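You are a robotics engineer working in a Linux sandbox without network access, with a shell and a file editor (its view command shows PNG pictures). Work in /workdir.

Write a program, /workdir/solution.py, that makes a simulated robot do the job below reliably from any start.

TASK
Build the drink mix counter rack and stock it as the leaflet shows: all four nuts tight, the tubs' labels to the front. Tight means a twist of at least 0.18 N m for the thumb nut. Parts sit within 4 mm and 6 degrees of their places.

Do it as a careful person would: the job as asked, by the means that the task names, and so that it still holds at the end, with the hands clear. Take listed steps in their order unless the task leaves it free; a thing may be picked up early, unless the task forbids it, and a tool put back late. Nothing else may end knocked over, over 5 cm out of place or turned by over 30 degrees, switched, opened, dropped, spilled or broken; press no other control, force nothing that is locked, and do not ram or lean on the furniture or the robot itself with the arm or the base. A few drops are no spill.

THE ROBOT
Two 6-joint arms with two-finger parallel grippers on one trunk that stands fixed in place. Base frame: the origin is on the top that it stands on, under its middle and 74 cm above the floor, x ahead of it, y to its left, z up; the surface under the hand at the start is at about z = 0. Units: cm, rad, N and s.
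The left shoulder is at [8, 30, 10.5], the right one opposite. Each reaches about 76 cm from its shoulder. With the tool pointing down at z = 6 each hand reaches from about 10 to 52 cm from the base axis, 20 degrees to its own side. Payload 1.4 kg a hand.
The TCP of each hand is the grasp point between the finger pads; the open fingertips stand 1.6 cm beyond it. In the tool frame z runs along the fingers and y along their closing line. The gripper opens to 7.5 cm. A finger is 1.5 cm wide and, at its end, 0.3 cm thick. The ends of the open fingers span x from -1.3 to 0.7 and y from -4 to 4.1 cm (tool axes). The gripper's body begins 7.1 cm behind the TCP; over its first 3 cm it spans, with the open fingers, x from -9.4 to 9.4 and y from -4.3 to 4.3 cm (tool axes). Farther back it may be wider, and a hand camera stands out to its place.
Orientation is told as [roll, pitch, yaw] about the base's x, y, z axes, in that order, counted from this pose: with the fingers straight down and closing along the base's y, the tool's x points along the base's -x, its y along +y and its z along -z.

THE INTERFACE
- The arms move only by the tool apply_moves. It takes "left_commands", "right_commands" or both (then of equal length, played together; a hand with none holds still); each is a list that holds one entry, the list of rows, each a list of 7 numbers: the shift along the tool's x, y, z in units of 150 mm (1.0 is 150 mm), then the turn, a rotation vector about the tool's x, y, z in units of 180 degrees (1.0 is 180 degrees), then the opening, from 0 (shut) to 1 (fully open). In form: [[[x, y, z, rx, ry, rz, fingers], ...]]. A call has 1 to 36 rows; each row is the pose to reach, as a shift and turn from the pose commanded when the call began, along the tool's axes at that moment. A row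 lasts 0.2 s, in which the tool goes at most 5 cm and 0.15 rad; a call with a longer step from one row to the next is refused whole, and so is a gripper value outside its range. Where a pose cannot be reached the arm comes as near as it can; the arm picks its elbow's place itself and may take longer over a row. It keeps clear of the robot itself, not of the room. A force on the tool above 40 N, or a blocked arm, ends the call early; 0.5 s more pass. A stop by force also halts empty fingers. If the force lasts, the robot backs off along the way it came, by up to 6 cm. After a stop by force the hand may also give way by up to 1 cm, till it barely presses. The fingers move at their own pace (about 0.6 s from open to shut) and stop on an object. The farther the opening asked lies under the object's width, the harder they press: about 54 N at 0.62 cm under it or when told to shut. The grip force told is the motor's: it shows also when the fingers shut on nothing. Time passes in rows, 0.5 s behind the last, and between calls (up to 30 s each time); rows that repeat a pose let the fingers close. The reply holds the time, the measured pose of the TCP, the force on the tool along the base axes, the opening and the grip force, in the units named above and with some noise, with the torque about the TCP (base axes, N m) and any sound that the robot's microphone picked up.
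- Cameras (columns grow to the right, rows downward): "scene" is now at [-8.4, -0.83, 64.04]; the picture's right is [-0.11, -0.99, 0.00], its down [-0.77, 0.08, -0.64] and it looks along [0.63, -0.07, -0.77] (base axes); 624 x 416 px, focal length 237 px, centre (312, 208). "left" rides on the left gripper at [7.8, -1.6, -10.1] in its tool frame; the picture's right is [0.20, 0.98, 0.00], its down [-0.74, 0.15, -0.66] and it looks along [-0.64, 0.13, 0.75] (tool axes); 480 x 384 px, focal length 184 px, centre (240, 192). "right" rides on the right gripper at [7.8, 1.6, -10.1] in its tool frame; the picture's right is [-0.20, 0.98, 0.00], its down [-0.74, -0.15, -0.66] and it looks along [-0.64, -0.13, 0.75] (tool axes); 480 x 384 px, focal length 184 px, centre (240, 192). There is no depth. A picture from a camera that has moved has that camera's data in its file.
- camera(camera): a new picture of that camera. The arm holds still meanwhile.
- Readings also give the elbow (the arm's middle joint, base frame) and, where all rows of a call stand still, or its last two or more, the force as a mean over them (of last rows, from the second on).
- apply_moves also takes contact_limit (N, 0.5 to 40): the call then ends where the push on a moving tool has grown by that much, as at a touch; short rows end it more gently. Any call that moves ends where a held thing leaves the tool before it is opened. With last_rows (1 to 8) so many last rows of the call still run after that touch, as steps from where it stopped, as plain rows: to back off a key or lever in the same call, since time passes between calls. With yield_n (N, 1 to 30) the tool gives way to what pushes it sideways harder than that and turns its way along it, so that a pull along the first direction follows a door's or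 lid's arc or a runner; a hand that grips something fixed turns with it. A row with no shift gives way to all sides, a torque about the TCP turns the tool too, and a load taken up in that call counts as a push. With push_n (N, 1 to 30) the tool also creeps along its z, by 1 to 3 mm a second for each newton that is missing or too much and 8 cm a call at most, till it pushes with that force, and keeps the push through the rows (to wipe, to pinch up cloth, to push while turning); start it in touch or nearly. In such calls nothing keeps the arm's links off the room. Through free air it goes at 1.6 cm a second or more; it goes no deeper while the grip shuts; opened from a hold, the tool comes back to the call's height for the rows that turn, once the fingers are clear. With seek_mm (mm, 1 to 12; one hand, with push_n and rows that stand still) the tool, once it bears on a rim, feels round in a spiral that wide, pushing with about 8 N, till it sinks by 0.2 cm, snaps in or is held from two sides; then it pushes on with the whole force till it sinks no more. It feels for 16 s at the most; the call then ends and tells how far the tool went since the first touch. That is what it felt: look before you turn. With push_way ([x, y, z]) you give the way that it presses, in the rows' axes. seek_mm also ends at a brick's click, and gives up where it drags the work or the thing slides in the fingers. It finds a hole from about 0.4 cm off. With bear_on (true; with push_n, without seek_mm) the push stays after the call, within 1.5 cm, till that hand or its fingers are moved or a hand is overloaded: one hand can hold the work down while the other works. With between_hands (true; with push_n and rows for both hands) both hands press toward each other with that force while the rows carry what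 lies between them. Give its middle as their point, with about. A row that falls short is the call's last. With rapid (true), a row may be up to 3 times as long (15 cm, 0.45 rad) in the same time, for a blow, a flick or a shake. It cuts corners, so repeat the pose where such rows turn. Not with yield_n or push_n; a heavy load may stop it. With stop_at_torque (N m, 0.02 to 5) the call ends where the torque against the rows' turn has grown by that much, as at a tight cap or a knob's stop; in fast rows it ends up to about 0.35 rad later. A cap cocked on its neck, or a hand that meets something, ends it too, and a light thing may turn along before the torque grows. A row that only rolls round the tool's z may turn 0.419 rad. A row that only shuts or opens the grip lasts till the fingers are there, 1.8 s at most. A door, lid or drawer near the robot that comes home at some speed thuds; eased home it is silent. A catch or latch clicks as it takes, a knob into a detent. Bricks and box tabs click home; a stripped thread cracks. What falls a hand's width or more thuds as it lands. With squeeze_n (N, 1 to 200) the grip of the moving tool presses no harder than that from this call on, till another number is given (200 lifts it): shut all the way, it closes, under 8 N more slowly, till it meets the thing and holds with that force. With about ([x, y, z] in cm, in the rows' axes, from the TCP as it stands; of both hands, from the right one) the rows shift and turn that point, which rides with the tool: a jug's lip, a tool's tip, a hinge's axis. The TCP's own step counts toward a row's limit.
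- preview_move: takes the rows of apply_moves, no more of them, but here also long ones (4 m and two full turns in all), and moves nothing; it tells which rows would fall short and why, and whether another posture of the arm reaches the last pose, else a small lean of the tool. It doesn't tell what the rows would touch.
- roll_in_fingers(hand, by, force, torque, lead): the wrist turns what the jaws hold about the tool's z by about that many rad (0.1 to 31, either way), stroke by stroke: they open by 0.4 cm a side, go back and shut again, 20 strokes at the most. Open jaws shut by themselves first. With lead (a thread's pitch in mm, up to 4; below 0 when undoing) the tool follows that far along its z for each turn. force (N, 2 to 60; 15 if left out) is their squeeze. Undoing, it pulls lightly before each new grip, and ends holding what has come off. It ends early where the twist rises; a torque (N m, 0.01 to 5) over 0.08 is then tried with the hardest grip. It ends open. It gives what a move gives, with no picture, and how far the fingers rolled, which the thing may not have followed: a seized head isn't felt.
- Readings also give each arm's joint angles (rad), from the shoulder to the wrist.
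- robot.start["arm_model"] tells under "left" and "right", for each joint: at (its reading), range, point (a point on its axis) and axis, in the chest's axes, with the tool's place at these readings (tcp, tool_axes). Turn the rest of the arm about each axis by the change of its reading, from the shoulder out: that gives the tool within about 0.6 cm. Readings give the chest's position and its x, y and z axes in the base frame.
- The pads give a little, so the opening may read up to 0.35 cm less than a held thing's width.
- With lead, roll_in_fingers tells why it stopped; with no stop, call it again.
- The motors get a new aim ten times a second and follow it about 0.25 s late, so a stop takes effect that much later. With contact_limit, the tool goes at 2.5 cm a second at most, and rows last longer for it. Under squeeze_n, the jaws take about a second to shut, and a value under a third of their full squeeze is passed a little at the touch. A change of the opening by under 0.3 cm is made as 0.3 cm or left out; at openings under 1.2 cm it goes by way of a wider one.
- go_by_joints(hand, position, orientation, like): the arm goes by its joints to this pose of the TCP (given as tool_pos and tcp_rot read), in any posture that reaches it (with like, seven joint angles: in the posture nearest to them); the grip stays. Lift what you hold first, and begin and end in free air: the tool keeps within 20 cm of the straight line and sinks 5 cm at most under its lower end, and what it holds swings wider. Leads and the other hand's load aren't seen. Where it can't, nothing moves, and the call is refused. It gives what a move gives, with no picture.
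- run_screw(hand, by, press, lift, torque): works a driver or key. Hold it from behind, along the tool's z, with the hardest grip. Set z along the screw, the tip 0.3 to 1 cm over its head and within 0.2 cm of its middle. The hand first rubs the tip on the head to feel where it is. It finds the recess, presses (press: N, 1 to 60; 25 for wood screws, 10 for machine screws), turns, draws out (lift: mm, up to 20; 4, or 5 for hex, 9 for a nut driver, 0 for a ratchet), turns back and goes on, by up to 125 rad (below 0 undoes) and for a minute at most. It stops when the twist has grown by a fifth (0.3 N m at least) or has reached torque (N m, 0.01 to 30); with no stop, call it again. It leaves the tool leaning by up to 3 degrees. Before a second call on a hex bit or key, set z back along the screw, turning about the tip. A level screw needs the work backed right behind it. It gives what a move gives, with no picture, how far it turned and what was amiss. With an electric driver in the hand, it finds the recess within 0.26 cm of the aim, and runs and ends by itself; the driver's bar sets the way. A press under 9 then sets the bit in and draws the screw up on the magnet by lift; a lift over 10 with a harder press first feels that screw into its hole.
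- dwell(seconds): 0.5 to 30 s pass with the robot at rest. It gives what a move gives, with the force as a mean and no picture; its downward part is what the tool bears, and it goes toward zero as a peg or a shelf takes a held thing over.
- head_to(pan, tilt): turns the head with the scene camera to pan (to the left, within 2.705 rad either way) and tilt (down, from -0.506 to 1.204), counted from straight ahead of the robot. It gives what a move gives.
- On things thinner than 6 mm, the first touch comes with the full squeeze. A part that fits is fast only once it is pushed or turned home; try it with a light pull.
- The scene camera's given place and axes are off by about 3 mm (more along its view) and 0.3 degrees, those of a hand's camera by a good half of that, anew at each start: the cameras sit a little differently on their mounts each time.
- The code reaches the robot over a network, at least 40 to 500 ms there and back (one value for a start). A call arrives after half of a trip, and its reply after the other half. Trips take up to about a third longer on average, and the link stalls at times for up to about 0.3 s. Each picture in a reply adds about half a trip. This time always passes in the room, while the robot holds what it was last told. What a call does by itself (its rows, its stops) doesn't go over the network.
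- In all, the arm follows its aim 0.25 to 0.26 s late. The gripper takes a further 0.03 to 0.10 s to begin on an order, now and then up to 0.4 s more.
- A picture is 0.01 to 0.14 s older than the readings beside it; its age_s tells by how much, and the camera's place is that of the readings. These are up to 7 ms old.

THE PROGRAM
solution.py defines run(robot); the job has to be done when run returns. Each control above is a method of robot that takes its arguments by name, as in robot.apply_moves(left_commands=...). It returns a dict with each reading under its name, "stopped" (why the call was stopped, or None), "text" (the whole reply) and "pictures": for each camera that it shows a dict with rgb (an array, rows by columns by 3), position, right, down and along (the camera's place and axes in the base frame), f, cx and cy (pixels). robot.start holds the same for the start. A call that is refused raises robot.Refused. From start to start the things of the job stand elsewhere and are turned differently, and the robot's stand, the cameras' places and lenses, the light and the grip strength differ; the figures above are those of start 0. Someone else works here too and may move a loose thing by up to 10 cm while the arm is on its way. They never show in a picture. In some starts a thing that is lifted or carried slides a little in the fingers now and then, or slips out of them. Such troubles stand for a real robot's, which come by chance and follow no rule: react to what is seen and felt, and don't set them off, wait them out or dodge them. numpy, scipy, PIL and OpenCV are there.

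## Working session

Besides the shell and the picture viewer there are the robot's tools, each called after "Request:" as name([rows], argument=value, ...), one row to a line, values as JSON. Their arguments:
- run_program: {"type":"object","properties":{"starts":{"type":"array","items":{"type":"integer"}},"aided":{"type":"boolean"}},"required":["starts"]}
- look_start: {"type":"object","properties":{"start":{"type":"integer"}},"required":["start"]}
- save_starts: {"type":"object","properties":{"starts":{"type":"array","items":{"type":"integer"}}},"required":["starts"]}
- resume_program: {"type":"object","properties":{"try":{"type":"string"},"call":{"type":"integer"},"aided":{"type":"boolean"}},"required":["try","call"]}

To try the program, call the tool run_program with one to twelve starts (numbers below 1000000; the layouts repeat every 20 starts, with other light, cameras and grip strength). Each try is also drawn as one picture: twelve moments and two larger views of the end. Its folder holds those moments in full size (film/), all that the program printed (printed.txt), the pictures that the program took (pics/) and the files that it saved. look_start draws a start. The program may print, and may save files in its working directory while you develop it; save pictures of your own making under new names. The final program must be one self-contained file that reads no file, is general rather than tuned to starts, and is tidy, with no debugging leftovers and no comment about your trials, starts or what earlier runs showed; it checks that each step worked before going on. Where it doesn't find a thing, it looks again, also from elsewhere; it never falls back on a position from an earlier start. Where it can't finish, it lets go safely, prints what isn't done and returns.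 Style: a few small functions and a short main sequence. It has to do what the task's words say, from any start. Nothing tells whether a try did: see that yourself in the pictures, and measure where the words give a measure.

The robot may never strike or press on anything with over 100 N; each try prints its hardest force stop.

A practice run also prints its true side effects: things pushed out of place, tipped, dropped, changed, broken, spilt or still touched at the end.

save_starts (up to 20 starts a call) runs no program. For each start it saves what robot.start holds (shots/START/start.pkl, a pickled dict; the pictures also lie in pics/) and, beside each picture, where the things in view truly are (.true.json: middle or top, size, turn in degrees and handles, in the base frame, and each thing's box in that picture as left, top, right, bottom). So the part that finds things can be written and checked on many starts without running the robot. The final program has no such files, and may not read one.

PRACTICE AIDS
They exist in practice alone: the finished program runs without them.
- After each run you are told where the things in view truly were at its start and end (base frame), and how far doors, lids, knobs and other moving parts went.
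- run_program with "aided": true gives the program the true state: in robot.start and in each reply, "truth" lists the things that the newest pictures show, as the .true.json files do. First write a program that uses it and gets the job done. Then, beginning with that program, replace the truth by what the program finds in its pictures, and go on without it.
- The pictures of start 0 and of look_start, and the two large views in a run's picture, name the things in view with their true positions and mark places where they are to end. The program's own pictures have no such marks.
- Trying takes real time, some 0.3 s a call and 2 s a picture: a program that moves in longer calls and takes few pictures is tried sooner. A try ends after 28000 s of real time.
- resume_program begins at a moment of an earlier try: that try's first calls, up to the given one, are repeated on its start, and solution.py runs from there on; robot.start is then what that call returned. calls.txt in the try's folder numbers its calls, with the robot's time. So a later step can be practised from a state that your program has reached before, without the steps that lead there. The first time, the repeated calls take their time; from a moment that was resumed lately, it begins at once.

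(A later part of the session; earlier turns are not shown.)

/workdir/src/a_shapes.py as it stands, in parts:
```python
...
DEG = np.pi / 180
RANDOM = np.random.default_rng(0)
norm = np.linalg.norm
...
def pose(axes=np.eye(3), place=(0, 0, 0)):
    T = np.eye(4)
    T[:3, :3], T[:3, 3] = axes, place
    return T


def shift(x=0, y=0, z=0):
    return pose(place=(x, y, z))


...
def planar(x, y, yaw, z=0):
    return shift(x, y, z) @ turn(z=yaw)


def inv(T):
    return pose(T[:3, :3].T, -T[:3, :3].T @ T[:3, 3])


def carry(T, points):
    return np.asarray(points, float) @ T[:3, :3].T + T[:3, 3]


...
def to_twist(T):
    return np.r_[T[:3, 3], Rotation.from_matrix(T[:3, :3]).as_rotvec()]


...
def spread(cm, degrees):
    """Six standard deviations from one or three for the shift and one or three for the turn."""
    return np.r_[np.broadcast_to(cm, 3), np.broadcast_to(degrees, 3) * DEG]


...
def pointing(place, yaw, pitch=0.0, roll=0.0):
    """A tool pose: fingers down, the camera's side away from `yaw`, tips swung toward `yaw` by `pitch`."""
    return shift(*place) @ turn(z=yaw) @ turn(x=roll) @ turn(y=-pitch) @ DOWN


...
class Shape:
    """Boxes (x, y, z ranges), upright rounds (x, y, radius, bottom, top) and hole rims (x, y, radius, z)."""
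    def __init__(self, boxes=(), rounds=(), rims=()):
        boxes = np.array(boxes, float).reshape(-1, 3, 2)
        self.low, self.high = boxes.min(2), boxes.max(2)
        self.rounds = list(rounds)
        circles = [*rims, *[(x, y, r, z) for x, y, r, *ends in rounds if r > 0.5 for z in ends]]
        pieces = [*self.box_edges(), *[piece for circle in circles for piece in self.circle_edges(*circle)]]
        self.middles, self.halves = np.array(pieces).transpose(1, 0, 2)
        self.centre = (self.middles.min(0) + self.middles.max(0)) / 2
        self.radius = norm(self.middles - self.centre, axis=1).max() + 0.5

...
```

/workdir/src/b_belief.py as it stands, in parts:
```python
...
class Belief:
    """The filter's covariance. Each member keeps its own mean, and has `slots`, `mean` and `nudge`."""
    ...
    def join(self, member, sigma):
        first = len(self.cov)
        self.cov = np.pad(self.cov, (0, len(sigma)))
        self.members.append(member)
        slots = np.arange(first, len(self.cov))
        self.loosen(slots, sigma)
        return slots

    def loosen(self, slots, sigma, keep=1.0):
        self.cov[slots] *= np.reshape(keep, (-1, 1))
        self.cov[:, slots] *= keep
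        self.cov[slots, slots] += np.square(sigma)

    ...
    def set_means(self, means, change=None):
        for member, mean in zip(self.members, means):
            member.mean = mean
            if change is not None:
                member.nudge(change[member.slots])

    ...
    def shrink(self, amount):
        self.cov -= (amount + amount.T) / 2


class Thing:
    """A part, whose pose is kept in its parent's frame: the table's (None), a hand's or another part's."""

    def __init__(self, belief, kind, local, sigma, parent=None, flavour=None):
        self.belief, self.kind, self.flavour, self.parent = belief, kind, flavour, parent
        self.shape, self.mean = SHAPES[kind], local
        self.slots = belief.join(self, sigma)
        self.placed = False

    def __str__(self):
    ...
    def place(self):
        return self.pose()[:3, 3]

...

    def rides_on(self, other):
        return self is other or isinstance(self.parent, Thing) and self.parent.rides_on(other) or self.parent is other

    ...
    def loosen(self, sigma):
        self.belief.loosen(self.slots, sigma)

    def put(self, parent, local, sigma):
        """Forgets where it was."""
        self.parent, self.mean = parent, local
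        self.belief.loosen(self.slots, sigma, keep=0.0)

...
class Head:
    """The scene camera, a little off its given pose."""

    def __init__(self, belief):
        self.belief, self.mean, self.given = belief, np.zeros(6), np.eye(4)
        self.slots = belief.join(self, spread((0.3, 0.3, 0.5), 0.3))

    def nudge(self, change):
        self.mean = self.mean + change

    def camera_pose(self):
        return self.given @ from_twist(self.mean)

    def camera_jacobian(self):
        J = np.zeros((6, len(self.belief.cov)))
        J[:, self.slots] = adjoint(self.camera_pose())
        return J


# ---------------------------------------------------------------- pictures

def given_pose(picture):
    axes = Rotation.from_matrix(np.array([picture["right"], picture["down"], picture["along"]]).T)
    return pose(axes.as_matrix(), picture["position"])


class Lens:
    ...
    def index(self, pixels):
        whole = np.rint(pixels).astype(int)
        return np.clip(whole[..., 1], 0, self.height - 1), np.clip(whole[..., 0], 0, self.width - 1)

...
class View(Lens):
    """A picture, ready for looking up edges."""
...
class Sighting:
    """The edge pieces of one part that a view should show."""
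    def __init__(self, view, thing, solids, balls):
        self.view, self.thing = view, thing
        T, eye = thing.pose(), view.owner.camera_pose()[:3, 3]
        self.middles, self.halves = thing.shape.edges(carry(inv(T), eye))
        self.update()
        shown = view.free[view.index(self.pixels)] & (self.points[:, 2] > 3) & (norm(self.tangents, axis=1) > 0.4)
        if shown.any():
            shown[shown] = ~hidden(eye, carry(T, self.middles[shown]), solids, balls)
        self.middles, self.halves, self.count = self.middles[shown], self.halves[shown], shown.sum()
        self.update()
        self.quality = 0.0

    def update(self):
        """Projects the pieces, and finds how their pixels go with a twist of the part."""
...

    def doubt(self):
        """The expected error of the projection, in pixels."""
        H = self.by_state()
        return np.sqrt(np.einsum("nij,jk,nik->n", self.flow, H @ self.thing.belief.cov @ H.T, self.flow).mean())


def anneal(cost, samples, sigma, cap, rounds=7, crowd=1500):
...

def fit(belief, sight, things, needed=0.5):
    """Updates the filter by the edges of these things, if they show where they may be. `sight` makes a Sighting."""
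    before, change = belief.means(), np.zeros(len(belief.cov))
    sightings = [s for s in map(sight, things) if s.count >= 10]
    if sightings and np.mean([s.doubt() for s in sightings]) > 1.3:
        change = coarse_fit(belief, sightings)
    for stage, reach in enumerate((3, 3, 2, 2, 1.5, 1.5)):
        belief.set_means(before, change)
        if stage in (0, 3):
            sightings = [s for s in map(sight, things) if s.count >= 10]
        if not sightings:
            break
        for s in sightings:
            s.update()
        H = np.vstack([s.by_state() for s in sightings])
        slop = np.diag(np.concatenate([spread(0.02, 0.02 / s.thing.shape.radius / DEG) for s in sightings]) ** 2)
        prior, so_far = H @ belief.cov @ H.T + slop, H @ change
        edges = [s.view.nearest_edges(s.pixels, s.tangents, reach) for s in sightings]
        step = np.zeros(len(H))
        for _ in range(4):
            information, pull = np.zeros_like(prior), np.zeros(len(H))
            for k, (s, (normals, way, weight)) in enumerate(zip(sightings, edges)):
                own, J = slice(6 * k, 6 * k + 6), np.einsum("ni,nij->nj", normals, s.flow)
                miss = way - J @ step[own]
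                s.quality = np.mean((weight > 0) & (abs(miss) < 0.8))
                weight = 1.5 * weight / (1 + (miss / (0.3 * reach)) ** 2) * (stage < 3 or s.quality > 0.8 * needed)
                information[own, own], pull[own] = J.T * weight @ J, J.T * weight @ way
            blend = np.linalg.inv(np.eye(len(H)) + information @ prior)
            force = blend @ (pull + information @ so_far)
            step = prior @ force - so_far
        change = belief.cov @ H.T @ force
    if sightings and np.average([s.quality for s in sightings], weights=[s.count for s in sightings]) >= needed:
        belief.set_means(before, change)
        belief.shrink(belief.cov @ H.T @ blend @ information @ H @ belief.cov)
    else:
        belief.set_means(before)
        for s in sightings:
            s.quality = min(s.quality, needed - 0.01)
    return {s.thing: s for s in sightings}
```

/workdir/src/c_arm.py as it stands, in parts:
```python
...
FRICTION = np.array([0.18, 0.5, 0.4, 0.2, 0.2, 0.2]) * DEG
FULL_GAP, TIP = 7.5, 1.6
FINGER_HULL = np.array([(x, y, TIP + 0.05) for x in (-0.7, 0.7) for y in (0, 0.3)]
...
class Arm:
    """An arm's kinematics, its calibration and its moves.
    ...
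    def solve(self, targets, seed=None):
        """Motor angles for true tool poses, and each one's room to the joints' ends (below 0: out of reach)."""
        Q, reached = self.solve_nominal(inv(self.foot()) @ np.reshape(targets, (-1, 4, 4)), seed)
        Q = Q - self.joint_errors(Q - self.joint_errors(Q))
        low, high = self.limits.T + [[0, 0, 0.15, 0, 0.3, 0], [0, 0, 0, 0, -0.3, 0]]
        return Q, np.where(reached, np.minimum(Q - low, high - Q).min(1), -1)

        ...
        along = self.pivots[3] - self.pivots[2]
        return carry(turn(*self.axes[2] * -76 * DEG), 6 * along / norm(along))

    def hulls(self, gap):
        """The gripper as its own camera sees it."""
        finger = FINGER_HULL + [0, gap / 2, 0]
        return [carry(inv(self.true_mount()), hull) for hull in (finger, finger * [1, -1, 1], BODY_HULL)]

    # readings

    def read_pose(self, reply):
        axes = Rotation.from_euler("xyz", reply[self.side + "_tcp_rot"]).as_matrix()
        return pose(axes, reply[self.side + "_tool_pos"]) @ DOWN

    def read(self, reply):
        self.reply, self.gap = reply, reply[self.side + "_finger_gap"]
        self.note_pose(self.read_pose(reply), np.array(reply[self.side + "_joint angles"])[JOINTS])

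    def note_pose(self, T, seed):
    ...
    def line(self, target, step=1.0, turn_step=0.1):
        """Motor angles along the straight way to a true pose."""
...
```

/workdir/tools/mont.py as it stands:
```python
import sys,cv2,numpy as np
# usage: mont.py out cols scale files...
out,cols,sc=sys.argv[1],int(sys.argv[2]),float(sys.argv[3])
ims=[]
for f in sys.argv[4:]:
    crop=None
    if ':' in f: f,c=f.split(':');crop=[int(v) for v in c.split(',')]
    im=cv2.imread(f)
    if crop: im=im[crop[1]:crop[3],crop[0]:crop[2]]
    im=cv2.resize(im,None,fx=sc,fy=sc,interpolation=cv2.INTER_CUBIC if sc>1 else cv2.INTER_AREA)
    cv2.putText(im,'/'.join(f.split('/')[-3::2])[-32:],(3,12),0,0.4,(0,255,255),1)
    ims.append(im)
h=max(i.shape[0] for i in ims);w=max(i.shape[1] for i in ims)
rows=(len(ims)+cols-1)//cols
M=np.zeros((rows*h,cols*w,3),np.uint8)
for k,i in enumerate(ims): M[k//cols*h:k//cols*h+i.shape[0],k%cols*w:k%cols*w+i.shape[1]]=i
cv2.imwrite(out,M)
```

View /workdir/start0/pics/000_scene.png

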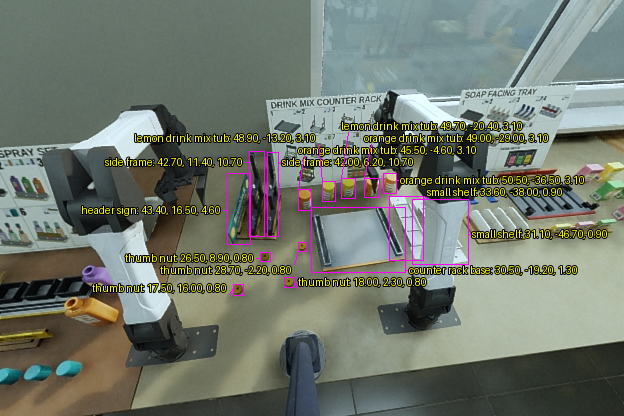

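```bash
cd /workdir; cat > src/d_world.py <<'EOF'


# ---------------------------------------------------------------- the scene

ON_TABLE = spread((0.5, 0.5, 0.03), (0.1, 0.1, 2))
POLE = Shape(rounds=[(-1, 0, 5.2, 0, 2), (-1.5, 0, 3.5, 0, 65)])
ARM_PLATE = Shape([[(-5, 5), (-10.5, 10.5), (0, 0.6)]], rounds=[(0, 0, 5, 0, 8)])


class World:
    """The robot, the parts that have been found, and what else stands in the way."""

    def __init__(self, robot):
        self.robot, self.belief = robot, Belief()
        self.head = Head(self.belief)
        self.arms = self.left, self.right = [Arm(robot, self.belief, side) for side in ("left", "right")]
        self.things = []
        self.fixtures = [(POLE, np.eye(4))] + [(ARM_PLATE, shift(*arm.pivots[0, :2])) for arm in self.arms]

    def add(self, kind, local, sigma=ON_TABLE, parent=None, flavour=None):
        self.things.append(Thing(self.belief, kind, local, sigma, parent, flavour))
        return self.things[-1]

    def all(self, kind, flavour=None):
        return [t for t in self.things if t.kind == kind and flavour in (None, t.flavour)]

    def other(self, arm):
        return self.left if arm is self.right else self.right

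    def solids(self, without=()):
        return [(t.shape, t.pose()) for t in self.things if t not in without and not t.lost] + self.fixtures

    def view(self, owner):
        return owner.view(self.robot.camera(camera=owner.side)["pictures"][owner.side])

    def sight(self, view):
        """A function that makes a thing's Sighting in this view."""
        balls = np.concatenate([arm.balls(arm.q, arm.gap)[0, :LIMBS - 2 if arm is view.owner else None]
                                for arm in self.arms])
        return lambda thing: Sighting(view, thing, self.solids(), balls)

    def study(self, view, wanted=()):
        """Fits first the things that are well known, then each of the others."""
        sight, things = self.sight(view), [t for t in self.things if not t.lost]
        sure = [t for t in things if t not in wanted and t.doubt() < 0.35]
        seen = fit(self.belief, sight, sure)
        for thing in [*wanted, *[t for t in things if t not in sure and t not in wanted]]:
            seen |= fit(self.belief, sight, [thing], 0.55)
        return seen

    def look(self, owner, *wanted):
        return self.study(self.view(owner), wanted)
EOF
python3 - <<'EOF'
import re
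p='/workdir/src/b_belief.py';s=open(p).read()
s=s.replace("""        self.placed = False
""","""        self.placed = self.lost = False
""")
s=s.replace("""    def rides_on(self, other):""","""    def doubt(self):
        \"\"\"How unsure its place in its parent is, in cm.\"\"\"
        variances = np.diag(self.belief.cov)[self.slots]
        return np.sqrt(variances[:3].sum() + variances[3:].sum() * self.shape.radius ** 2 * (not self.shape.round))

    def rides_on(self, other):""")
s=s.replace('''    """The scene camera, a little off its given pose."""
''','''    """The scene camera, a little off its given pose."""
    side = "scene"
''')
s=s.replace("""    def camera_pose(self):
        return self.given @""","""    def view(self, picture):
        self.given = given_pose(picture)
        return View(picture, self)

    def camera_pose(self):
        return self.given @""")
open(p,'w').write(s)
p='/workdir/src/a_shapes.py';s=open(p).read()
s=s.replace("self.rounds = list(rounds)\n","self.rounds, self.round = list(rounds), not len(boxes)\n")
open(p,'w').write(s)
p='/workdir/src/c_arm.py';s=open(p).read()
s=s.replace("""    # readings
""","""    def view(self, picture):
        self.note_pose(given_pose(picture) @ inv(self.mount), self.q)
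        return View(picture, self, self.hulls(self.gap))

    # readings
""")
s=s.replace("FULL_GAP, TIP = 7.5, 1.6","FULL_GAP, TIP, LIMBS = 7.5, 1.6, 12")
open(p,'w').write(s)
EOF
cat > tools/build.sh <<'EOF'
#!/bin/bash
# build.sh [dev files...] -> solution.py
cd /workdir
cat src/[a-z]_*.py "$@" > solution.py
cp solution.py tools/sol.py
EOF
chmod +x tools/build.sh
mkdir -p dev
cat > dev/dev.py <<'EOF'


# ================================================================ DEV
import time, pickle, os
KINDS = {"counter rack base": "base", "side frame": "frame", "header sign": "sign", "small shelf": "shelf",
         "thumb nut": "nut", "lemon drink mix tub": "tub", "orange drink mix tub": "tub", "frame holder": "holder"}
np.set_printoptions(precision=2, suppress=True, linewidth=170)


def truth_list(truth):
    out = []
    for e in truth:
        k = KINDS.get(e["name"])
        if k:
            c = np.array(e["centre"], float)
            T = planar(c[0], c[1], e["yaw"] * DEG, c[2] - e["size"][2] / 2)
            out.append((k, e["name"].split()[0] if k == "tub" else None, T, e))
    return out


def overlay(view, seen, name, scale=2, gamma=0.7):
    im = cv2.resize((255 * (view.rgb[:, :, ::-1] / 255.) ** gamma).astype(np.uint8), None, fx=scale, fy=scale, interpolation=cv2.INTER_CUBIC)
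    for t, s in seen.items():
        s.update()
        col = (0, 255, 0) if s.quality >= 0.55 else (0, 0, 255)
        for p, d in zip(s.pixels, s.tangents):
            a, b = ((p + 0.5 + k * d * 0.6) * scale - 0.5 for k in (-1, 1))
            cv2.line(im, tuple(np.rint(a * 16).astype(int)), tuple(np.rint(b * 16).astype(int)), col, 1, cv2.LINE_AA, 4)
    cs, _ = cv2.findContours(np.uint8(~view.free), cv2.RETR_LIST, cv2.CHAIN_APPROX_SIMPLE)
    cv2.polylines(im, [c * scale for c in cs], True, (255, 0, 255), 1)
    cv2.imwrite(name, im)
    return im
EOF
cat > tools/t1.py <<'EOF'
import sys,pickle,time
exec(open('/workdir/tools/sol.py').read())
L=pickle.load(open(sys.argv[1]+'/log.pkl','rb'))
class R: start=L[0]
w=World(R)
tr={}
for k,fl,T,e in truth_list(L[0]['truth']):
    t=w.add(k,T@planar(*RANDOM.normal(size=2)*.3,0.01),flavour=fl);tr[t]=T
fr=sorted(w.all('frame'),key=lambda t:t.place()[1])
for t in fr+w.all('sign'): t.loosen(spread(.1,1))
h=w.add('holder',tr[fr[1]]@shift(z=-1));tr[h]=h.mean
t0=time.time()
v=w.head.view(L[0]['pictures']['scene']);seen=w.study(v);print(time.time()-t0,[(str(t),s.count,round(s.quality,2)) for t,s in seen.items()])
overlay(v,seen,'/workdir/view/o0.png')
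for i,d in enumerate(L[1:],1):
    t0=time.time()
    if 'rd' in d:
        for a in w.arms: a.read(d['rd'])
    o={'left':w.left,'right':w.right,'scene':w.head}[d['cam']]
    v=o.view(d['pic']);c0=o.camera_pose();seen=w.study(v);e=to_twist(inv(c0)@o.camera_pose())
    print(i,d['cam'][0],'%.2fs'%(time.time()-t0),'%.2f %.2f'%(norm(e[:3]),norm(e[3:])/DEG),' '.join('%s%d:%d'%(t.kind[:2],s.count,s.quality*100) for t,s in seen.items()))
    overlay(v,seen,f'/workdir/view/o{i}.png')
for t in w.things:
    e=to_twist(inv(tr[t])@t.pose());print(t,t.place()-tr[t][:3,3],e[3:]/DEG,round(t.doubt(),2))
for a in w.arms: print(a.mean[:3],a.mean[3:6]/DEG,a.mean[6:9],a.mean[9:12]/DEG,'\n',a.mean[12:].reshape(5,6)/DEG)
EOF
tools/build.sh dev/dev.py; python3 tools/t1.py runs/005_start0
```

```text
0.330599308013916 [('base', np.int64(169), np.float64(0.63)), ('shelf', np.int64(145), np.float64(0.75)), ('orange tub', np.int64(53), np.float64(0.79)), ('orange tub', np.int64(33), np.float64(0.97)), ('shelf', np.int64(49), np.float64(0.71)), ('lemon tub', np.int64(10), np.float64(0.9))]
1 r 0.32s 1.35 5.16 ba107:81 tu66:75 tu39:58 nu47:91 nu53:98 nu51:96 ho64:71
2 r 0.40s 0.20 1.00 ba273:41 sh181:49 tu66:25 tu38:18 tu66:37 nu28:25 ho63:49 fr37:64 fr63:73 tu14:64 sh172:80 tu64:25
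3 r 0.22s 0.02 0.34 ba176:72 sh66:9 tu17:58 tu66:9 tu20:15 tu22:50 tu19:68 nu14:85 nu54:94
4 r 0.21s 0.08 0.36 ba180:66 sh150:30 tu41:97 tu63:25 tu59:52 sh111:73 tu10:30 tu20:0
5 r 0.21s 0.00 0.00 ba214:49 sh116:0 tu34:26 tu66:10 sh64:25 tu20:49 tu22:45 nu53:49
6 r 0.32s 0.10 0.53 ba127:73 sh113:23 tu46:36 sh45:73 tu66:78 tu66:81 ho79:83 fr32:46 fr96:88 tu68:13
7 r 0.26s 0.31 0.21 ba242:88 sh119:4 tu34:44 sh148:65 tu17:70 nu47:91 nu15:93 tu65:75 nu37:81
8 r 0.30s 0.12 0.18 ba135:77 fr98:87 sh53:20 tu66:24 tu66:19 tu67:5 tu44:70 tu66:72 nu54:100 nu53:100 ho101:90 fr39:56 si45:55
9 r 0.27s 0.20 0.07 ba200:80 fr84:52 sh165:18 sh95:50 tu56:71 tu50:80 tu33:78 nu17:94 nu52:98 ho91:87 fr31:25
10 r 0.23s 0.07 0.14 ba74:97 sh163:17 tu64:48 tu66:22 tu66:16 sh109:68 tu64:70 tu66:77 tu68:70 ho10:50
11 r 0.12s 0.03 0.12 ba128:81 tu32:31 tu14:14 tu26:69 tu66:74 nu48:89 nu57:96 ho28:92
12 r 0.25s 0.22 0.26 ba141:75 fr59:98 sh153:3 tu68:70 tu66:28 tu66:30 sh148:71 tu68:69 tu65:78 tu65:73 ho31:93
13 r 0.13s 0.00 0.00 ba244:49 fr11:18 sh159:8 tu20:35 tu20:20 sh151:49 nu43:49 ho31:49
14 r 0.21s 0.04 0.17 ba146:74 fr193:74 sh126:3 tu68:69 tu66:18 tu45:17 sh89:47 tu29:68 tu66:75 tu66:77 nu57:92 ho105:81 fr163:46 si19:94
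15 r 0.18s 0.03 0.16 ba257:76 fr34:35 sh117:9 tu49:30 sh188:72 tu31:54 tu33:63 nu18:94 nu16:100 nu51:98 ho69:94 fr52:36
16 r 0.15s 0.03 0.06 ba75:85 fr13:100 sh81:6 tu68:80 tu66:25 tu66:25 sh105:74 tu68:67 tu66:80 tu66:77
17 r 0.11s 0.06 0.07 ba125:74 sh144:15 tu65:16 sh146:74 tu38:65 tu20:70
18 r 0.11s 0.03 0.13 ba76:89 sh166:10 tu64:18 sh194:75 tu42:83 tu66:74
19 r 0.19s 0.06 0.16 ba124:65 sh177:41 tu15:20 sh139:85 tu54:59
20 r 0.21s 0.04 0.04 ba220:78 fr144:86 sh186:33 tu68:77 tu68:32 tu68:42 sh176:69 tu20:55 tu46:89 tu25:88 nu51:96 ho71:94 fr60:90
21 r 0.18s 0.02 0.14 ba203:79 sh155:18 tu41:70 tu12:0 tu66:16 sh102:69 tu58:68 tu65:67 tu45:75 nu51:98 nu56:98 nu50:94 si14:85
22 r 0.18s 0.05 0.17 ba181:81 fr17:58 sh135:14 tu22:22 tu53:22 sh90:87 tu63:69 tu66:83 tu60:78 nu56:100 ho53:73 fr19:42
23 r 0.13s 0.04 0.09 ba253:73 sh101:9 tu11:36 sh171:70 tu36:80 nu38:76 nu29:86
24 r 0.13s 0.00 0.00 ba97:49 sh177:14 tu26:3 tu66:25 sh151:49 tu68:49 tu37:49 tu32:49
25 r 0.22s 0.02 0.12 ba267:80 fr28:50 sh153:30 tu66:84 tu30:30 tu66:18 sh39:74 tu66:72 tu23:26 tu58:58 nu53:96 nu14:100 nu53:96 ho79:86 fr33:57 si24:54
26 r 0.12s 0.03 0.14 ba137:68 sh165:25 tu23:26 tu20:40 sh109:85 tu34:73 tu13:76
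27 s 0.09s 0.14 0.05 ba117:83 sh79:73 tu66:84 sh138:39 tu35:54 tu14:50
28 l 0.30s 0.99 4.43 ba166:94 fr47:27 fr49:42 tu12:50 tu49:89 nu53:98 nu50:98 nu52:96 nu19:94 ho164:85 si33:42
29 l 0.36s 0.34 0.94 ba194:69 fr175:70 fr180:83 sh88:60 tu68:82 tu61:55 tu47:91 sh56:87 tu52:80 tu62:88 tu57:68 nu53:98 nu54:98 ho208:75 si105:75
30 l 0.21s 0.16 0.44 ba92:69 fr11:45 fr32:65 tu68:85 tu21:80 nu52:96 nu53:94 ho86:89
31 l 0.21s 0.08 0.23 ba302:80 fr72:45 fr26:50 si118:67 sh110:65 tu68:91 tu25:48 sh134:70 tu58:86 tu54:92 nu53:96 nu53:92 nu49:100 ho161:84
32 l 0.23s 0.03 0.13 ba142:77 fr25:52 fr34:41 tu53:83 tu11:81 nu54:100 nu24:100 nu52:96 nu49:100 ho116:87
33 l 0.19s 0.06 0.21 ba134:63 fr173:55 fr28:64 si117:82 tu10:90 tu31:51 tu16:100 nu52:92 nu49:97 nu42:95 nu51:96 ho155:87
34 l 0.15s 0.04 0.12 ba106:78 fr28:35 si32:81 tu27:88 tu48:83 nu53:90 nu15:93 nu53:96 nu54:98 ho66:77
35 l 0.20s 0.02 0.11 ba324:82 fr180:87 sh113:65 tu68:85 tu54:68 tu40:100 sh97:63 tu68:82 tu56:89 tu47:85 nu54:96 ho101:92
36 l 0.18s 0.06 0.20 ba225:95 fr180:62 fr58:63 si104:96 sh26:23 tu23:52 sh24:58 tu16:100 nu53:98 nu47:97 nu53:94 ho149:85
37 l 0.22s 0.03 0.14 ba285:76 fr52:42 fr126:80 si39:74 sh128:56 tu67:88 tu15:86 tu44:90 sh52:76 tu35:88 tu58:65 nu53:96 nu53:98 nu53:94 nu49:97 ho144:84
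38 l 0.14s 0.04 0.13 ba147:81 fr16:43 fr20:50 tu46:86 nu53:100 nu53:94 nu51:96 nu18:100 ho101:90
39 l 0.20s 0.06 0.14 ba261:87 fr38:28 fr15:60 si98:62 sh86:56 tu66:83 tu10:30 sh107:76 tu63:84 tu39:82 nu53:96 nu52:96 nu53:90 nu46:97 ho95:89
40 l 0.14s 0.03 0.09 ba141:93 fr29:27 fr31:38 tu48:89 nu53:92 nu53:90 nu44:100 nu53:90 ho112:86
41 l 0.18s 0.02 0.10 ba298:76 fr45:68 sh146:63 tu66:81 sh132:75 tu66:84 tu10:70 tu42:54 nu53:90 nu53:92 nu49:97 ho81:91
42 l 0.18s 0.04 0.06 ba248:96 fr19:47 si44:68 sh85:44 tu30:66 sh30:80 tu12:91 tu25:64 nu53:96 nu53:98 nu52:92 nu53:92 ho111:83
43 l 0.19s 0.02 0.05 ba195:77 fr73:45 fr45:73 si25:80 sh49:57 tu41:82 tu37:62 tu41:87 tu37:78 nu52:96 nu53:98 nu52:96 nu49:91 ho165:80
44 l 0.13s 0.02 0.04 ba94:75 si19:73 tu32:96 tu26:80 nu53:90 nu53:96 nu53:98 ho46:73
45 l 0.15s 0.04 0.13 ba147:78 fr25:24 si35:91 sh26:69 sh21:80 nu53:92 nu42:92 nu53:94 nu51:96 ho91:90
46 l 0.11s 0.02 0.07 ba92:79 fr10:50 nu53:92 nu51:98 nu53:92 ho59:79
47 l 0.14s 0.03 0.12 ba121:75 fr44:36 fr120:72 si12:58 nu47:95 nu53:96 nu53:92 nu28:92 ho110:92
48 l 0.15s 0.02 0.06 ba164:90 fr16:43 fr19:63 si14:64 tu53:88 nu49:95 nu49:95 nu52:96 nu41:100 ho73:87
49 l 0.21s 0.03 0.16 ba121:70 fr174:64 fr115:82 si117:70 sh47:63 tu66:83 tu68:33 tu56:92 tu68:89 tu68:86 tu23:78 nu53:98 nu53:96 ho215:78
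base [-0.26  0.29  0.05] [-0.02  0.1  -0.38] 0.18
frame [-0.32 -0.12 -0.51] [-1.11 -0.6   2.15] 0.2
frame [-0.05  0.34 -0.11] [-0.09  0.02 -0.13] 0.19
sign [-0.03  0.36 -0.01] [ 0.05  0.27 -0.07] 0.21
shelf [-0.07 -0.55 -0.02] [-0.04  0.02 -0.42] 0.2
orange tub [0.03 0.2  0.01] [ 0.1  -0.01  0.58] 0.17
orange tub [-0.07 -0.55 -0.01] [-0.01 -0.01  0.57] 0.2
orange tub [ 0.07 -0.29 -0.02] [ 0.01 -0.02  0.58] 0.21
shelf [-0.1   0.3  -0.01] [-0.11  0.09  0.29] 0.21
lemon tub [-0.23  0.2   0.03] [-0.01  0.1   0.57] 0.17
lemon tub [-0.22  0.13  0.01] [ 0.05 -0.    0.57] 0.18
lemon tub [-0.25  0.18  0.02] [-0.05  0.08  0.57] 0.22
nut [-0.08  0.4   0.  ] [0.01 0.01 0.57] 0.2
nut [-0.12  0.4  -0.02] [-0.01  0.01  0.58] 0.18
nut [-0.13  0.39  0.  ] [ 0.   -0.02  0.57] 0.18
nut [-0.09  0.34 -0.  ] [-0.   -0.01  0.57] 0.17
holder [-0.07  0.28  0.02] [-0.03  0.05 -0.26] 0.19
[ 1.4   0.87 -0.07] [ 0.13 -0.39 -0.02] [-0.01 -0.01 -0.29] [0.22 0.1  0.09] 
 [[ 0.24 -0.52  0.59  2.46 -0.93  3.41]
 [ 0.    0.06  0.01  0.48  0.84  0.  ]
 [ 0.    0.    0.    0.09  0.02  0.  ]
 [-0.14 -0.01 -0.   -0.   -0.02 -0.01]
 [ 0.04 -0.   -0.    0.   -0.06 -0.06]]
[ 1.15  0.67 -0.63] [ 0.01 -1.01 -0.02] [-0.07 -0.01 -0.03] [ 0.09 -0.1  -0.07] 
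 [[-0.26  0.31 -0.9   3.36  0.05 -5.04]
 [ 0.    0.04  0.07  0.31  0.68  0.  ]
 [ 0.    0.    0.    0.05  0.07  0.  ]
 [-0.18  0.01 -0.01 -0.01 -0.02 -0.01]
 [ 0.    0.    0.    0.   -0.   -0.  ]]
```

```bash
cd /workdir; python3 tools/mont.py view/a.png 2 0.8 view/o0.png:400,250,1000,650 view/o2.png:0,0,960,600 view/o29.png:0,0,960,600 view/o36.png:0,0,960,600
```

```text
(no output)
```

View /workdir/view/a.png

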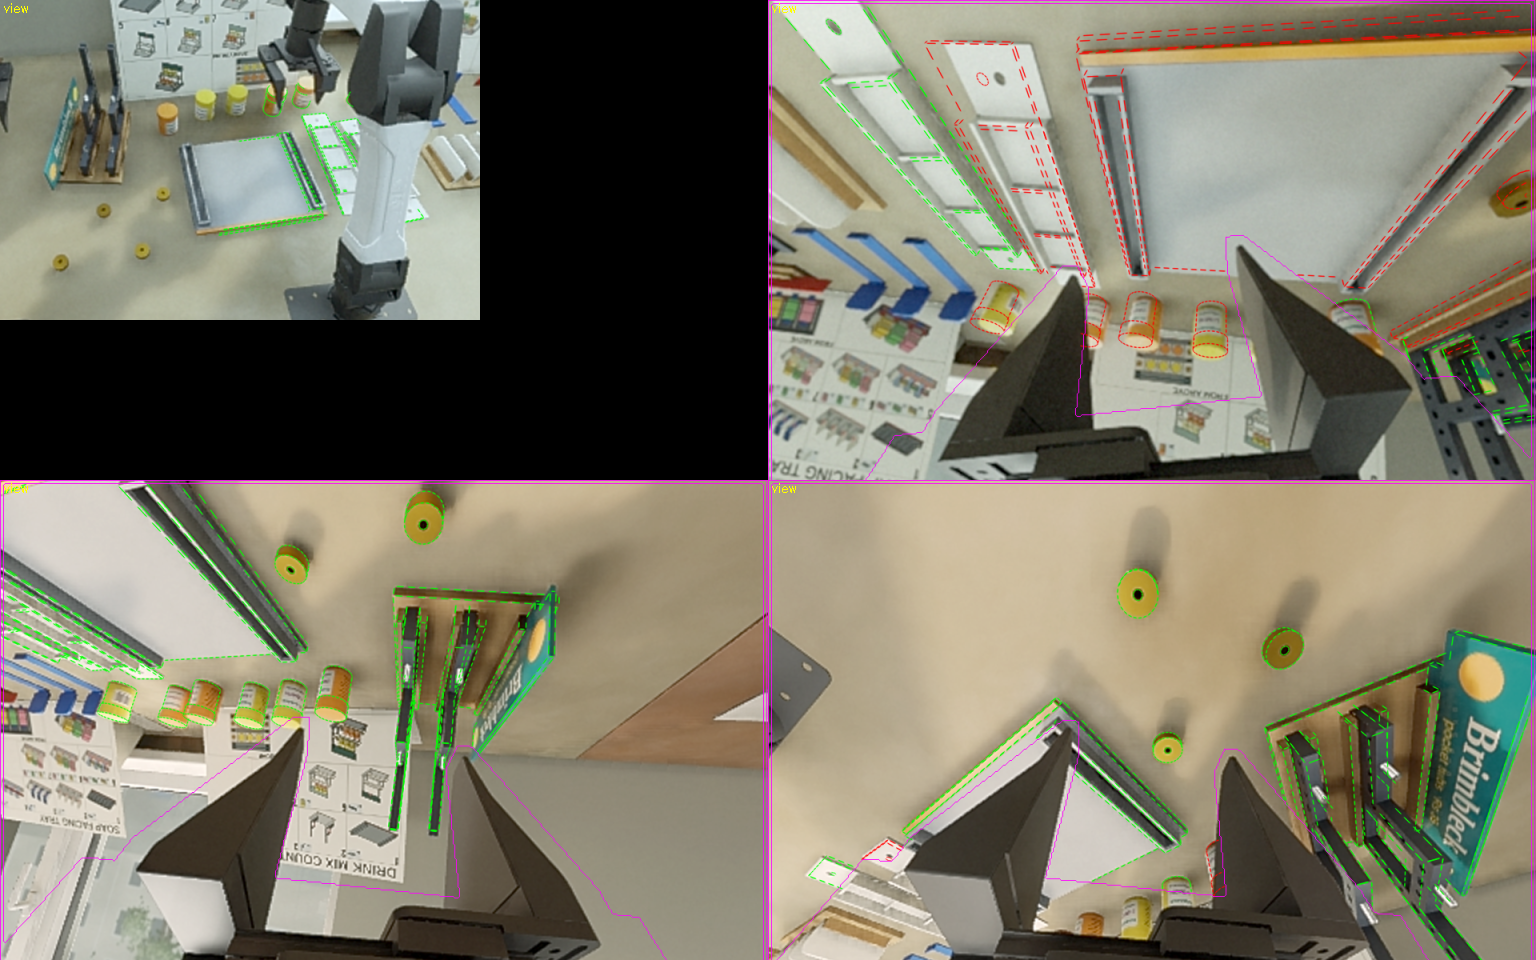

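```bash
cd /workdir; python3 - <<'EOF'
p='/workdir/src/b_belief.py';s=open(p).read()
s=s.replace("""        slop = np.diag(np.concatenate([spread(0.02, 0.02 / s.thing.shape.radius / DEG) for s in sightings]) ** 2)
""","""        slop = np.diag(np.concatenate([s.slop() for s in sightings]) ** 2)
""")
s=s.replace("""    def doubt(self):
        \"\"\"The expected error of the projection""","""    def slop(self):
        \"\"\"The error that all pieces share, however many there are.\"\"\"
        cm = 0.005 + 0.25 * norm(self.points, axis=1).mean() / self.view.focal
        return spread(cm, cm / self.thing.shape.radius / DEG)

    def doubt(self):
        \"\"\"The expected error of the projection""")
s=s.replace("""    if sightings and np.average([s.quality for s in sightings], weights=[s.count for s in sightings]) >= needed:""",
"""    if sum(s.count for s in sightings if s.quality >= needed) > 0.4 * sum(s.count for s in sightings):""")
s=s.replace("(stage < 3 or s.quality > 0.8 * needed)","(stage < 3 or s.quality > 0.9 * needed)")
s=s.replace("needed=0.5)","needed=FITS)")
s=s.replace("""# ---------------------------------------------------------------- pictures
""","""# ---------------------------------------------------------------- pictures

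FITS = 0.55

""")
s=s.replace("""    def __init__(self, belief, kind, local, sigma, parent=None, flavour=None):
        self.belief, self.kind, self.flavour, self.parent = belief, kind, flavour, parent
        self.shape, self.mean = SHAPES[kind], local
        self.slots = belief.join(self, sigma)
""","""    def __init__(self, belief, kind, local, play, parent=None, flavour=None):
        self.belief, self.kind, self.flavour, self.parent = belief, kind, flavour, parent
        self.shape, self.mean, self.play = SHAPES[kind], local, play
        self.slots = belief.join(self, play)
""")
open(p,'w').write(s)
p='/workdir/src/d_world.py';s=open(p).read()
s=s.replace("if t not in without and not t.lost] + self.fixtures","if t not in without and not t.lost]")
a=s.index("    def study");b=s.index("    def look")
s=s[:a]+'''    def study(self, view, wanted=()):
        """Fits first the things that are well known, then each of the others, and those that have shifted."""
        sight, things = self.sight(view), [t for t in self.things if not t.lost]
        sure = [t for t in things if t not in wanted and t.doubt() < 0.45] or things
        seen = fit(self.belief, sight, sure)
        for thing in [*wanted, *[t for t in things if t not in wanted]]:
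            if thing not in sure:
                seen |= fit(self.belief, sight, [thing])
            if thing in seen and seen[thing].quality < FITS and seen[thing].count >= 35:
                cov = self.belief.cov.copy()
                thing.loosen(thing.play)
                again = fit(self.belief, sight, [thing], max(0.65, seen[thing].quality + 0.2))
                if again and again[thing].fits:
                    seen |= again
                else:
                    self.belief.cov = cov
        return seen

'''+s[b:]
open(p,'w').write(s)
p='/workdir/src/b_belief.py';s=open(p).read()
s=s.replace("""        belief.shrink(belief.cov @ H.T @ blend @ information @ H @ belief.cov)
    else:
        belief.set_means(before)
        for s in sightings:
            s.quality = min(s.quality, needed - 0.01)
""","""        belief.shrink(belief.cov @ H.T @ blend @ information @ H @ belief.cov)
        for s in sightings:
            s.fits = s.quality >= needed
    else:
        belief.set_means(before)
""")
s=s.replace("self.quality = 0.0\n","self.quality, self.fits = 0.0, False\n")
open(p,'w').write(s)
p='/workdir/src/d_world.py';s=open(p).read()
s=s.replace("seen[thing].quality < FITS and","not seen[thing].fits and")
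open(p,'w').write(s)
p='/workdir/dev/dev.py';s=open(p).read()
s=s.replace("s.quality >= 0.55","s.fits")
open(p,'w').write(s)
p='/workdir/tools/t1.py';s=open(p).read()
s=s.replace("for t in fr+w.all('sign'): t.loosen(spread(.1,1))\n","")
s=s.replace("tr[h]=h.mean","tr[h]=h.mean\nfor t in fr+w.all('sign'):\n    t.play=spread((.1,.2,.03),(.3,1.5,.5)) if t.kind=='frame' else spread((.5,.1,.03),(2,.3,.5));t.put(h,inv(h.pose())@tr[t],t.play)")
s=s.replace("    print(i,d['cam'][0]","    if len(sys.argv)>2: print(i,d['cam'][0]")
s=s.replace("    overlay(v,seen,f","    E.append((norm(e[:3]),norm(e[3:])/DEG));Qs+=[(s.count,s.quality) for s in seen.values()]\n    overlay(v,seen,f").replace("tr={}","tr={};E=[];Qs=[]")
s=s.replace("for t in w.things:\n    e=to_twist(inv(tr[t])@t.pose());print(t,t.place()-tr[t][:3,3],e[3:]/DEG,round(t.doubt(),2))","""print(np.array(E).T);Qs=np.array(Qs);print('q',np.average(Qs[:,1],weights=Qs[:,0]),np.average(Qs[:,1]<.55,weights=Qs[:,0]))
print(' '.join(t.kind[:2]+str(t.place()-tr[t][:3,3]) for t in w.things))""")
s=s.replace("print(time.time()-t0,[(str(t),s.count,round(s.quality,2)) for t,s in seen.items()])","print(' '.join('%s%d:%d'%(t.kind[:2],s.count,s.quality*100) for t,s in seen.items()))")
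s=s.replace("for a in w.arms: print(a.mean[:3]","for a in w.arms[:0]: print(a.mean[:3]")
open(p,'w').write(s)
EOF
tools/build.sh dev/dev.py; for s in 20 40 60 0; do python3 tools/t1.py runs/005_start$s; done
```

```text
fr188:82 fr187:74 ba326:77 si117:92 sh142:84 tu66:93 tu55:90 tu37:97 sh38:94 tu66:75 tu66:77 nu44:93 nu41:92 nu42:100 nu41:100 ho205:92
[[1.65 0.33 0.06 0.16 0.05 0.06 0.05 0.02 0.02 0.02 0.01 0.06 0.02 0.01 0.01 0.04 0.03 0.02 0.03 0.01 0.02 0.02 0.01 0.01 0.01 0.04 0.07 1.07 0.28 0.21 0.1  0.18 0.05
  0.06 0.06 0.07 0.03 0.02 0.03 0.03 0.02 0.01 0.03 0.01 0.02 0.02 0.03 0.02 0.02]
 [5.51 0.77 0.12 0.04 0.11 0.18 0.13 0.04 0.13 0.07 0.03 0.18 0.17 0.14 0.04 0.11 0.09 0.11 0.09 0.05 0.08 0.06 0.05 0.06 0.09 0.13 0.06 4.64 0.96 0.32 0.28 0.32 0.2
  0.21 0.19 0.22 0.14 0.08 0.11 0.1  0.14 0.06 0.14 0.06 0.08 0.11 0.12 0.08 0.08]]
q 0.8237773588857472 0.010838831291234684
ba[-0.09  0.    0.02] fr[-0.04  0.06 -0.04] fr[-0.14  0.09 -0.08] si[-0.04  0.1  -0.01] sh[-0.05  0.02  0.01] tu[-0.02  0.01  0.  ] tu[-0.01  0.05  0.  ] tu[-0.    0.03  0.  ] sh[-0.01 -0.   -0.  ] tu[-0.13  0.05 -0.  ] tu[-0.11 -0.05 -0.01] tu[-0.06 -0.02  0.  ] nu[-0.11  0.08 -0.  ] nu[-0.11  0.12 -0.02] nu[-0.09  0.06  0.01] nu[-0.03  0.07 -0.01] ho[-0.04  0.08 -0.02]
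fr189:75 fr187:74 ba326:65 si118:75 sh144:80 tu66:90 tu55:80 tu36:83 sh42:76 tu66:86 tu66:86 nu42:92 nu41:97 nu38:97 nu41:95 ho203:87
[[1.6  0.33 0.05 0.17 0.09 0.03 0.04 0.02 0.06 0.03 0.02 0.04 0.01 0.04 0.04 0.04 0.03 0.03 0.05 0.03 0.01 0.03 0.02 0.03 0.02 0.01 0.07 1.03 0.38 0.32 0.14 0.08 0.07
  0.07 0.04 0.07 0.02 0.03 0.02 0.04 0.01 0.03 0.02 0.02 0.03 0.02 0.02 0.04 0.02]
 [5.31 0.74 0.19 0.11 0.26 0.08 0.13 0.09 0.13 0.1  0.04 0.25 0.14 0.24 0.15 0.09 0.08 0.14 0.18 0.08 0.08 0.15 0.08 0.08 0.06 0.11 0.05 4.3  1.22 0.5  0.23 0.23 0.28
  0.19 0.11 0.22 0.15 0.11 0.08 0.05 0.1  0.06 0.1  0.12 0.06 0.06 0.07 0.11 0.11]]
q 0.7785697623182396 0.047354915632046864
ba[-0.16 -0.02  0.02] fr[-0.07  0.04 -0.03] fr[-0.17  0.06 -0.06] si[-0.07  0.08 -0.02] sh[-0.18  0.17  0.01] tu[ 0.    0.   -0.01] tu[-0.02 -0.04 -0.  ] tu[-0.02 -0.03 -0.01] sh[-0.1  -0.01 -0.  ] tu[-0.08 -0.01 -0.02] tu[-0.07 -0.12 -0.02] tu[-0.1  -0.06  0.  ] nu[-0.15  0.07  0.02] nu[-0.16  0.09 -0.01] nu[-0.14  0.05  0.02] nu[-0.08  0.04  0.01] ho[-0.09  0.05 -0.01]
fr189:78 fr187:75 ba326:76 si118:72 sh145:78 tu66:87 tu54:72 tu34:94 sh47:65 tu66:86 tu66:80 tu12:50 nu42:100 nu41:100 nu42:92 nu41:92 ho206:73
[[1.55 0.52 0.05 0.13 0.07 0.11 0.05 0.01 0.04 0.02 0.01 0.04 0.01 0.01 0.02 0.06 0.04 0.02 0.02 0.01 0.01 0.01 0.03 0.01 0.03 0.03 0.11 0.76 0.4  0.41 0.13 0.03 0.02
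  0.05 0.03 0.03 0.03 0.02 0.05 0.03 0.   0.03 0.01 0.01 0.05 0.02 0.01 0.04 0.02]
 [5.5  0.9  0.23 0.14 0.18 0.12 0.07 0.16 0.1  0.15 0.04 0.22 0.03 0.15 0.04 0.14 0.09 0.14 0.06 0.04 0.05 0.04 0.13 0.06 0.1  0.13 0.06 4.22 1.12 0.51 0.31 0.21 0.25
  0.13 0.06 0.18 0.14 0.08 0.12 0.09 0.06 0.07 0.04 0.05 0.1  0.07 0.03 0.12 0.05]]
q 0.854159786612473 0.01567382192302807
ba[-0.2   0.01  0.02] fr[-0.06 -0.02 -0.04] fr[-0.21  0.03 -0.08] si[-0.04  0.02 -0.01] sh[-0.19  0.    0.01] tu[ 0.02 -0.04 -0.02] tu[-0.1  -0.04 -0.  ] tu[-0.11 -0.07 -0.  ] sh[-0.2  -0.01  0.  ] tu[-0.15 -0.04 -0.01] tu[-0.16 -0.11 -0.01] tu[-0.22 -0.14  0.  ] nu[-0.04  0.07  0.01] nu[-0.1   0.09 -0.  ] nu[-0.08  0.09  0.01] nu[-0.06  0.06 -0.  ] ho[-0.04  0.01 -0.02]
fr188:69 fr185:73 ba326:71 si118:75 sh145:75 tu66:87 tu50:74 tu35:97 sh52:59 tu66:89 tu66:87 tu11:81 nu38:97 nu41:90 nu38:97 nu39:100 ho208:75
[[1.68 0.42 0.08 0.1  0.07 0.03 0.04 0.04 0.01 0.02 0.01 0.05 0.01 0.01 0.03 0.05 0.03 0.04 0.03 0.01 0.02 0.01 0.01 0.01 0.02 0.02 0.03 0.77 0.33 0.3  0.09 0.03 0.05
  0.03 0.01 0.07 0.02 0.03 0.06 0.03 0.02 0.02 0.02 0.01 0.05 0.02 0.02 0.01 0.04]
 [5.27 0.96 0.14 0.12 0.14 0.1  0.1  0.16 0.11 0.13 0.08 0.19 0.06 0.14 0.07 0.09 0.09 0.16 0.09 0.04 0.04 0.03 0.04 0.01 0.05 0.12 0.01 4.65 0.74 0.4  0.21 0.17 0.26
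  0.12 0.11 0.19 0.17 0.13 0.14 0.08 0.09 0.04 0.02 0.03 0.11 0.05 0.11 0.05 0.16]]
q 0.8172581017627588 0.023760039001359916
ba[-0.19 -0.01  0.03] fr[-0.13  0.05 -0.02] fr[-0.21  0.09 -0.07] si[-0.2   0.13  0.  ] sh[-0.12  0.01  0.01] tu[-0.04  0.   -0.01] tu[-0.06 -0.02 -0.  ] tu[-0.05  0.02  0.  ] sh[-0.08  0.   -0.  ] tu[-0.17  0.01 -0.01] tu[-0.15 -0.07 -0.01] tu[-0.09 -0.03  0.  ] nu[-0.2   0.04  0.01] nu[-0.21  0.09 -0.01] nu[-0.18  0.04  0.01] nu[-0.12  0.05 -0.01] ho[-0.15  0.07 -0.  ]
```

```bash
cd /workdir; cat > tools/t2.py <<'EOF'
import sys,pickle,time
exec(open('/workdir/tools/sol.py').read())
class R: start=pickle.load(open('/workdir/shots/0/start.pkl','rb'))
w=World(R)
print(w.left.limits/DEG,w.left.home/DEG,w.left.axes,w.left.pivots)
for a in w.arms:
    a.mean[:3]=[1.3,.5,-.3];a.mean[15]=3*DEG
def room(arm,Ts):
    Q,r=arm.solve(np.array(Ts));return r/DEG
xs=[15,18,21,24,27];ys=[-12,-9,-6,-3,0,3,6,9]
for yaw in (-90,-105,-120):
  print('yaw',yaw)
  for x in xs:
    row=[]
    for y in ys:
        B=planar(x,y,yaw*DEG)
        fr=[]
        for sx in (-SPAN,SPAN):
            F=B@shift(sx,.25,1)
            best=max(room(w.left,[shift(z=h)@F@pointing(g,np.pi/2,p*DEG) for h in (0,3)]).min() for g in ((0,.3,9.4),(0,-2.5,3.5)) for p in (10,20,30,45))
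            fr.append(best)
        nu=[]
        for sx in (-SPAN,SPAN):
            for sy,sz in STEPS.values():
                P=carry(B,(sx,sy+.25,sz+1+.4+1.9+1.8))
                nu.append(max(room(a,[pointing(P,np.arctan2(*(P-a.pivots[0])[1::-1]))])[0] for a in w.arms))
        row.append('%3d|%3d'%(min(fr),min(nu)))
    print(x,'  '.join(row))
EOF
python3 tools/t2.py
```

```text
[[-148.  173.]
 [ -88.  118.]
 [   2.  175.]
 [ -88.   88.]
 [   2.  178.]
 [-118.  118.]] [ 0.46 25.27 76.17 79.1  89.6   0.39] [[ 0.    0.   -1.  ]
 [ 0.01  1.    0.  ]
 [ 0.01  1.    0.  ]
 [ 0.01  1.    0.  ]
 [ 1.   -0.01 -0.01]
 [ 0.01  0.01  1.  ]] [[ 5.99 29.99  6.41]
 [ 7.99 29.97 10.5 ]
 [19.26 29.88 34.38]
 [44.46 29.68 35.4 ]
 [48.34 29.65 27.96]
 [44.36 29.66 24.47]]
yaw -90
15 -57|  4  -57|  5    5|  6   13|  7   18|  8   21|  7   22|  7   19|  5
18 -57|  4  -57|  4    8|  6   15|  7   20|  8   24|  7   26|  6   24|  4
21 -57|  3  -57|  2   13|  5   20|  6   25|  7   26|  7   29|  5   29|  3
24 -57|  1    2|  0   17|  3   24|  5   26|  6   29|  6   32|  4   33|  1
27 -57| -1    6| -2   21|  1   26|  3   27|  5   30|  4   34|  2   36| -1
yaw -105
15   9|  1   20|  3   25|  5   26|  7   28|  7   30|  8   30|  7   27|  6
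18  16|  3   25|  1   26|  4   27|  6   30|  7   33|  8   32|  7   30|  6
21  21|  2   27|  0   27|  2   29|  5   33|  6   36|  7   34|  6   33|  5
24  26|  0   28| -4   28|  0   31|  3   35|  5   38|  6   38|  5   37|  3
27  29| -3   30|-11   30| -3   33|  0   37|  2   40|  4   42|  4   40|  1
yaw -120
15  29|  0   29|  2   32|  3   35|  5   37|  7   35|  7   33|  7   31|  6
18  30|  1   32|  1   34|  1   37|  4   40|  6   38|  7   37|  7   35|  6
21  32|  2   33|  0   36| -1   40|  2   42|  4   41|  6   39|  7   38|  5
24  34|  0   35| -4   38| -5   42|  0   44|  2   44|  4   42|  5   41|  4
27  36| -4   37|-12   39|-16   43| -5   45| -1   45|  1   45|  3   43|  3
```

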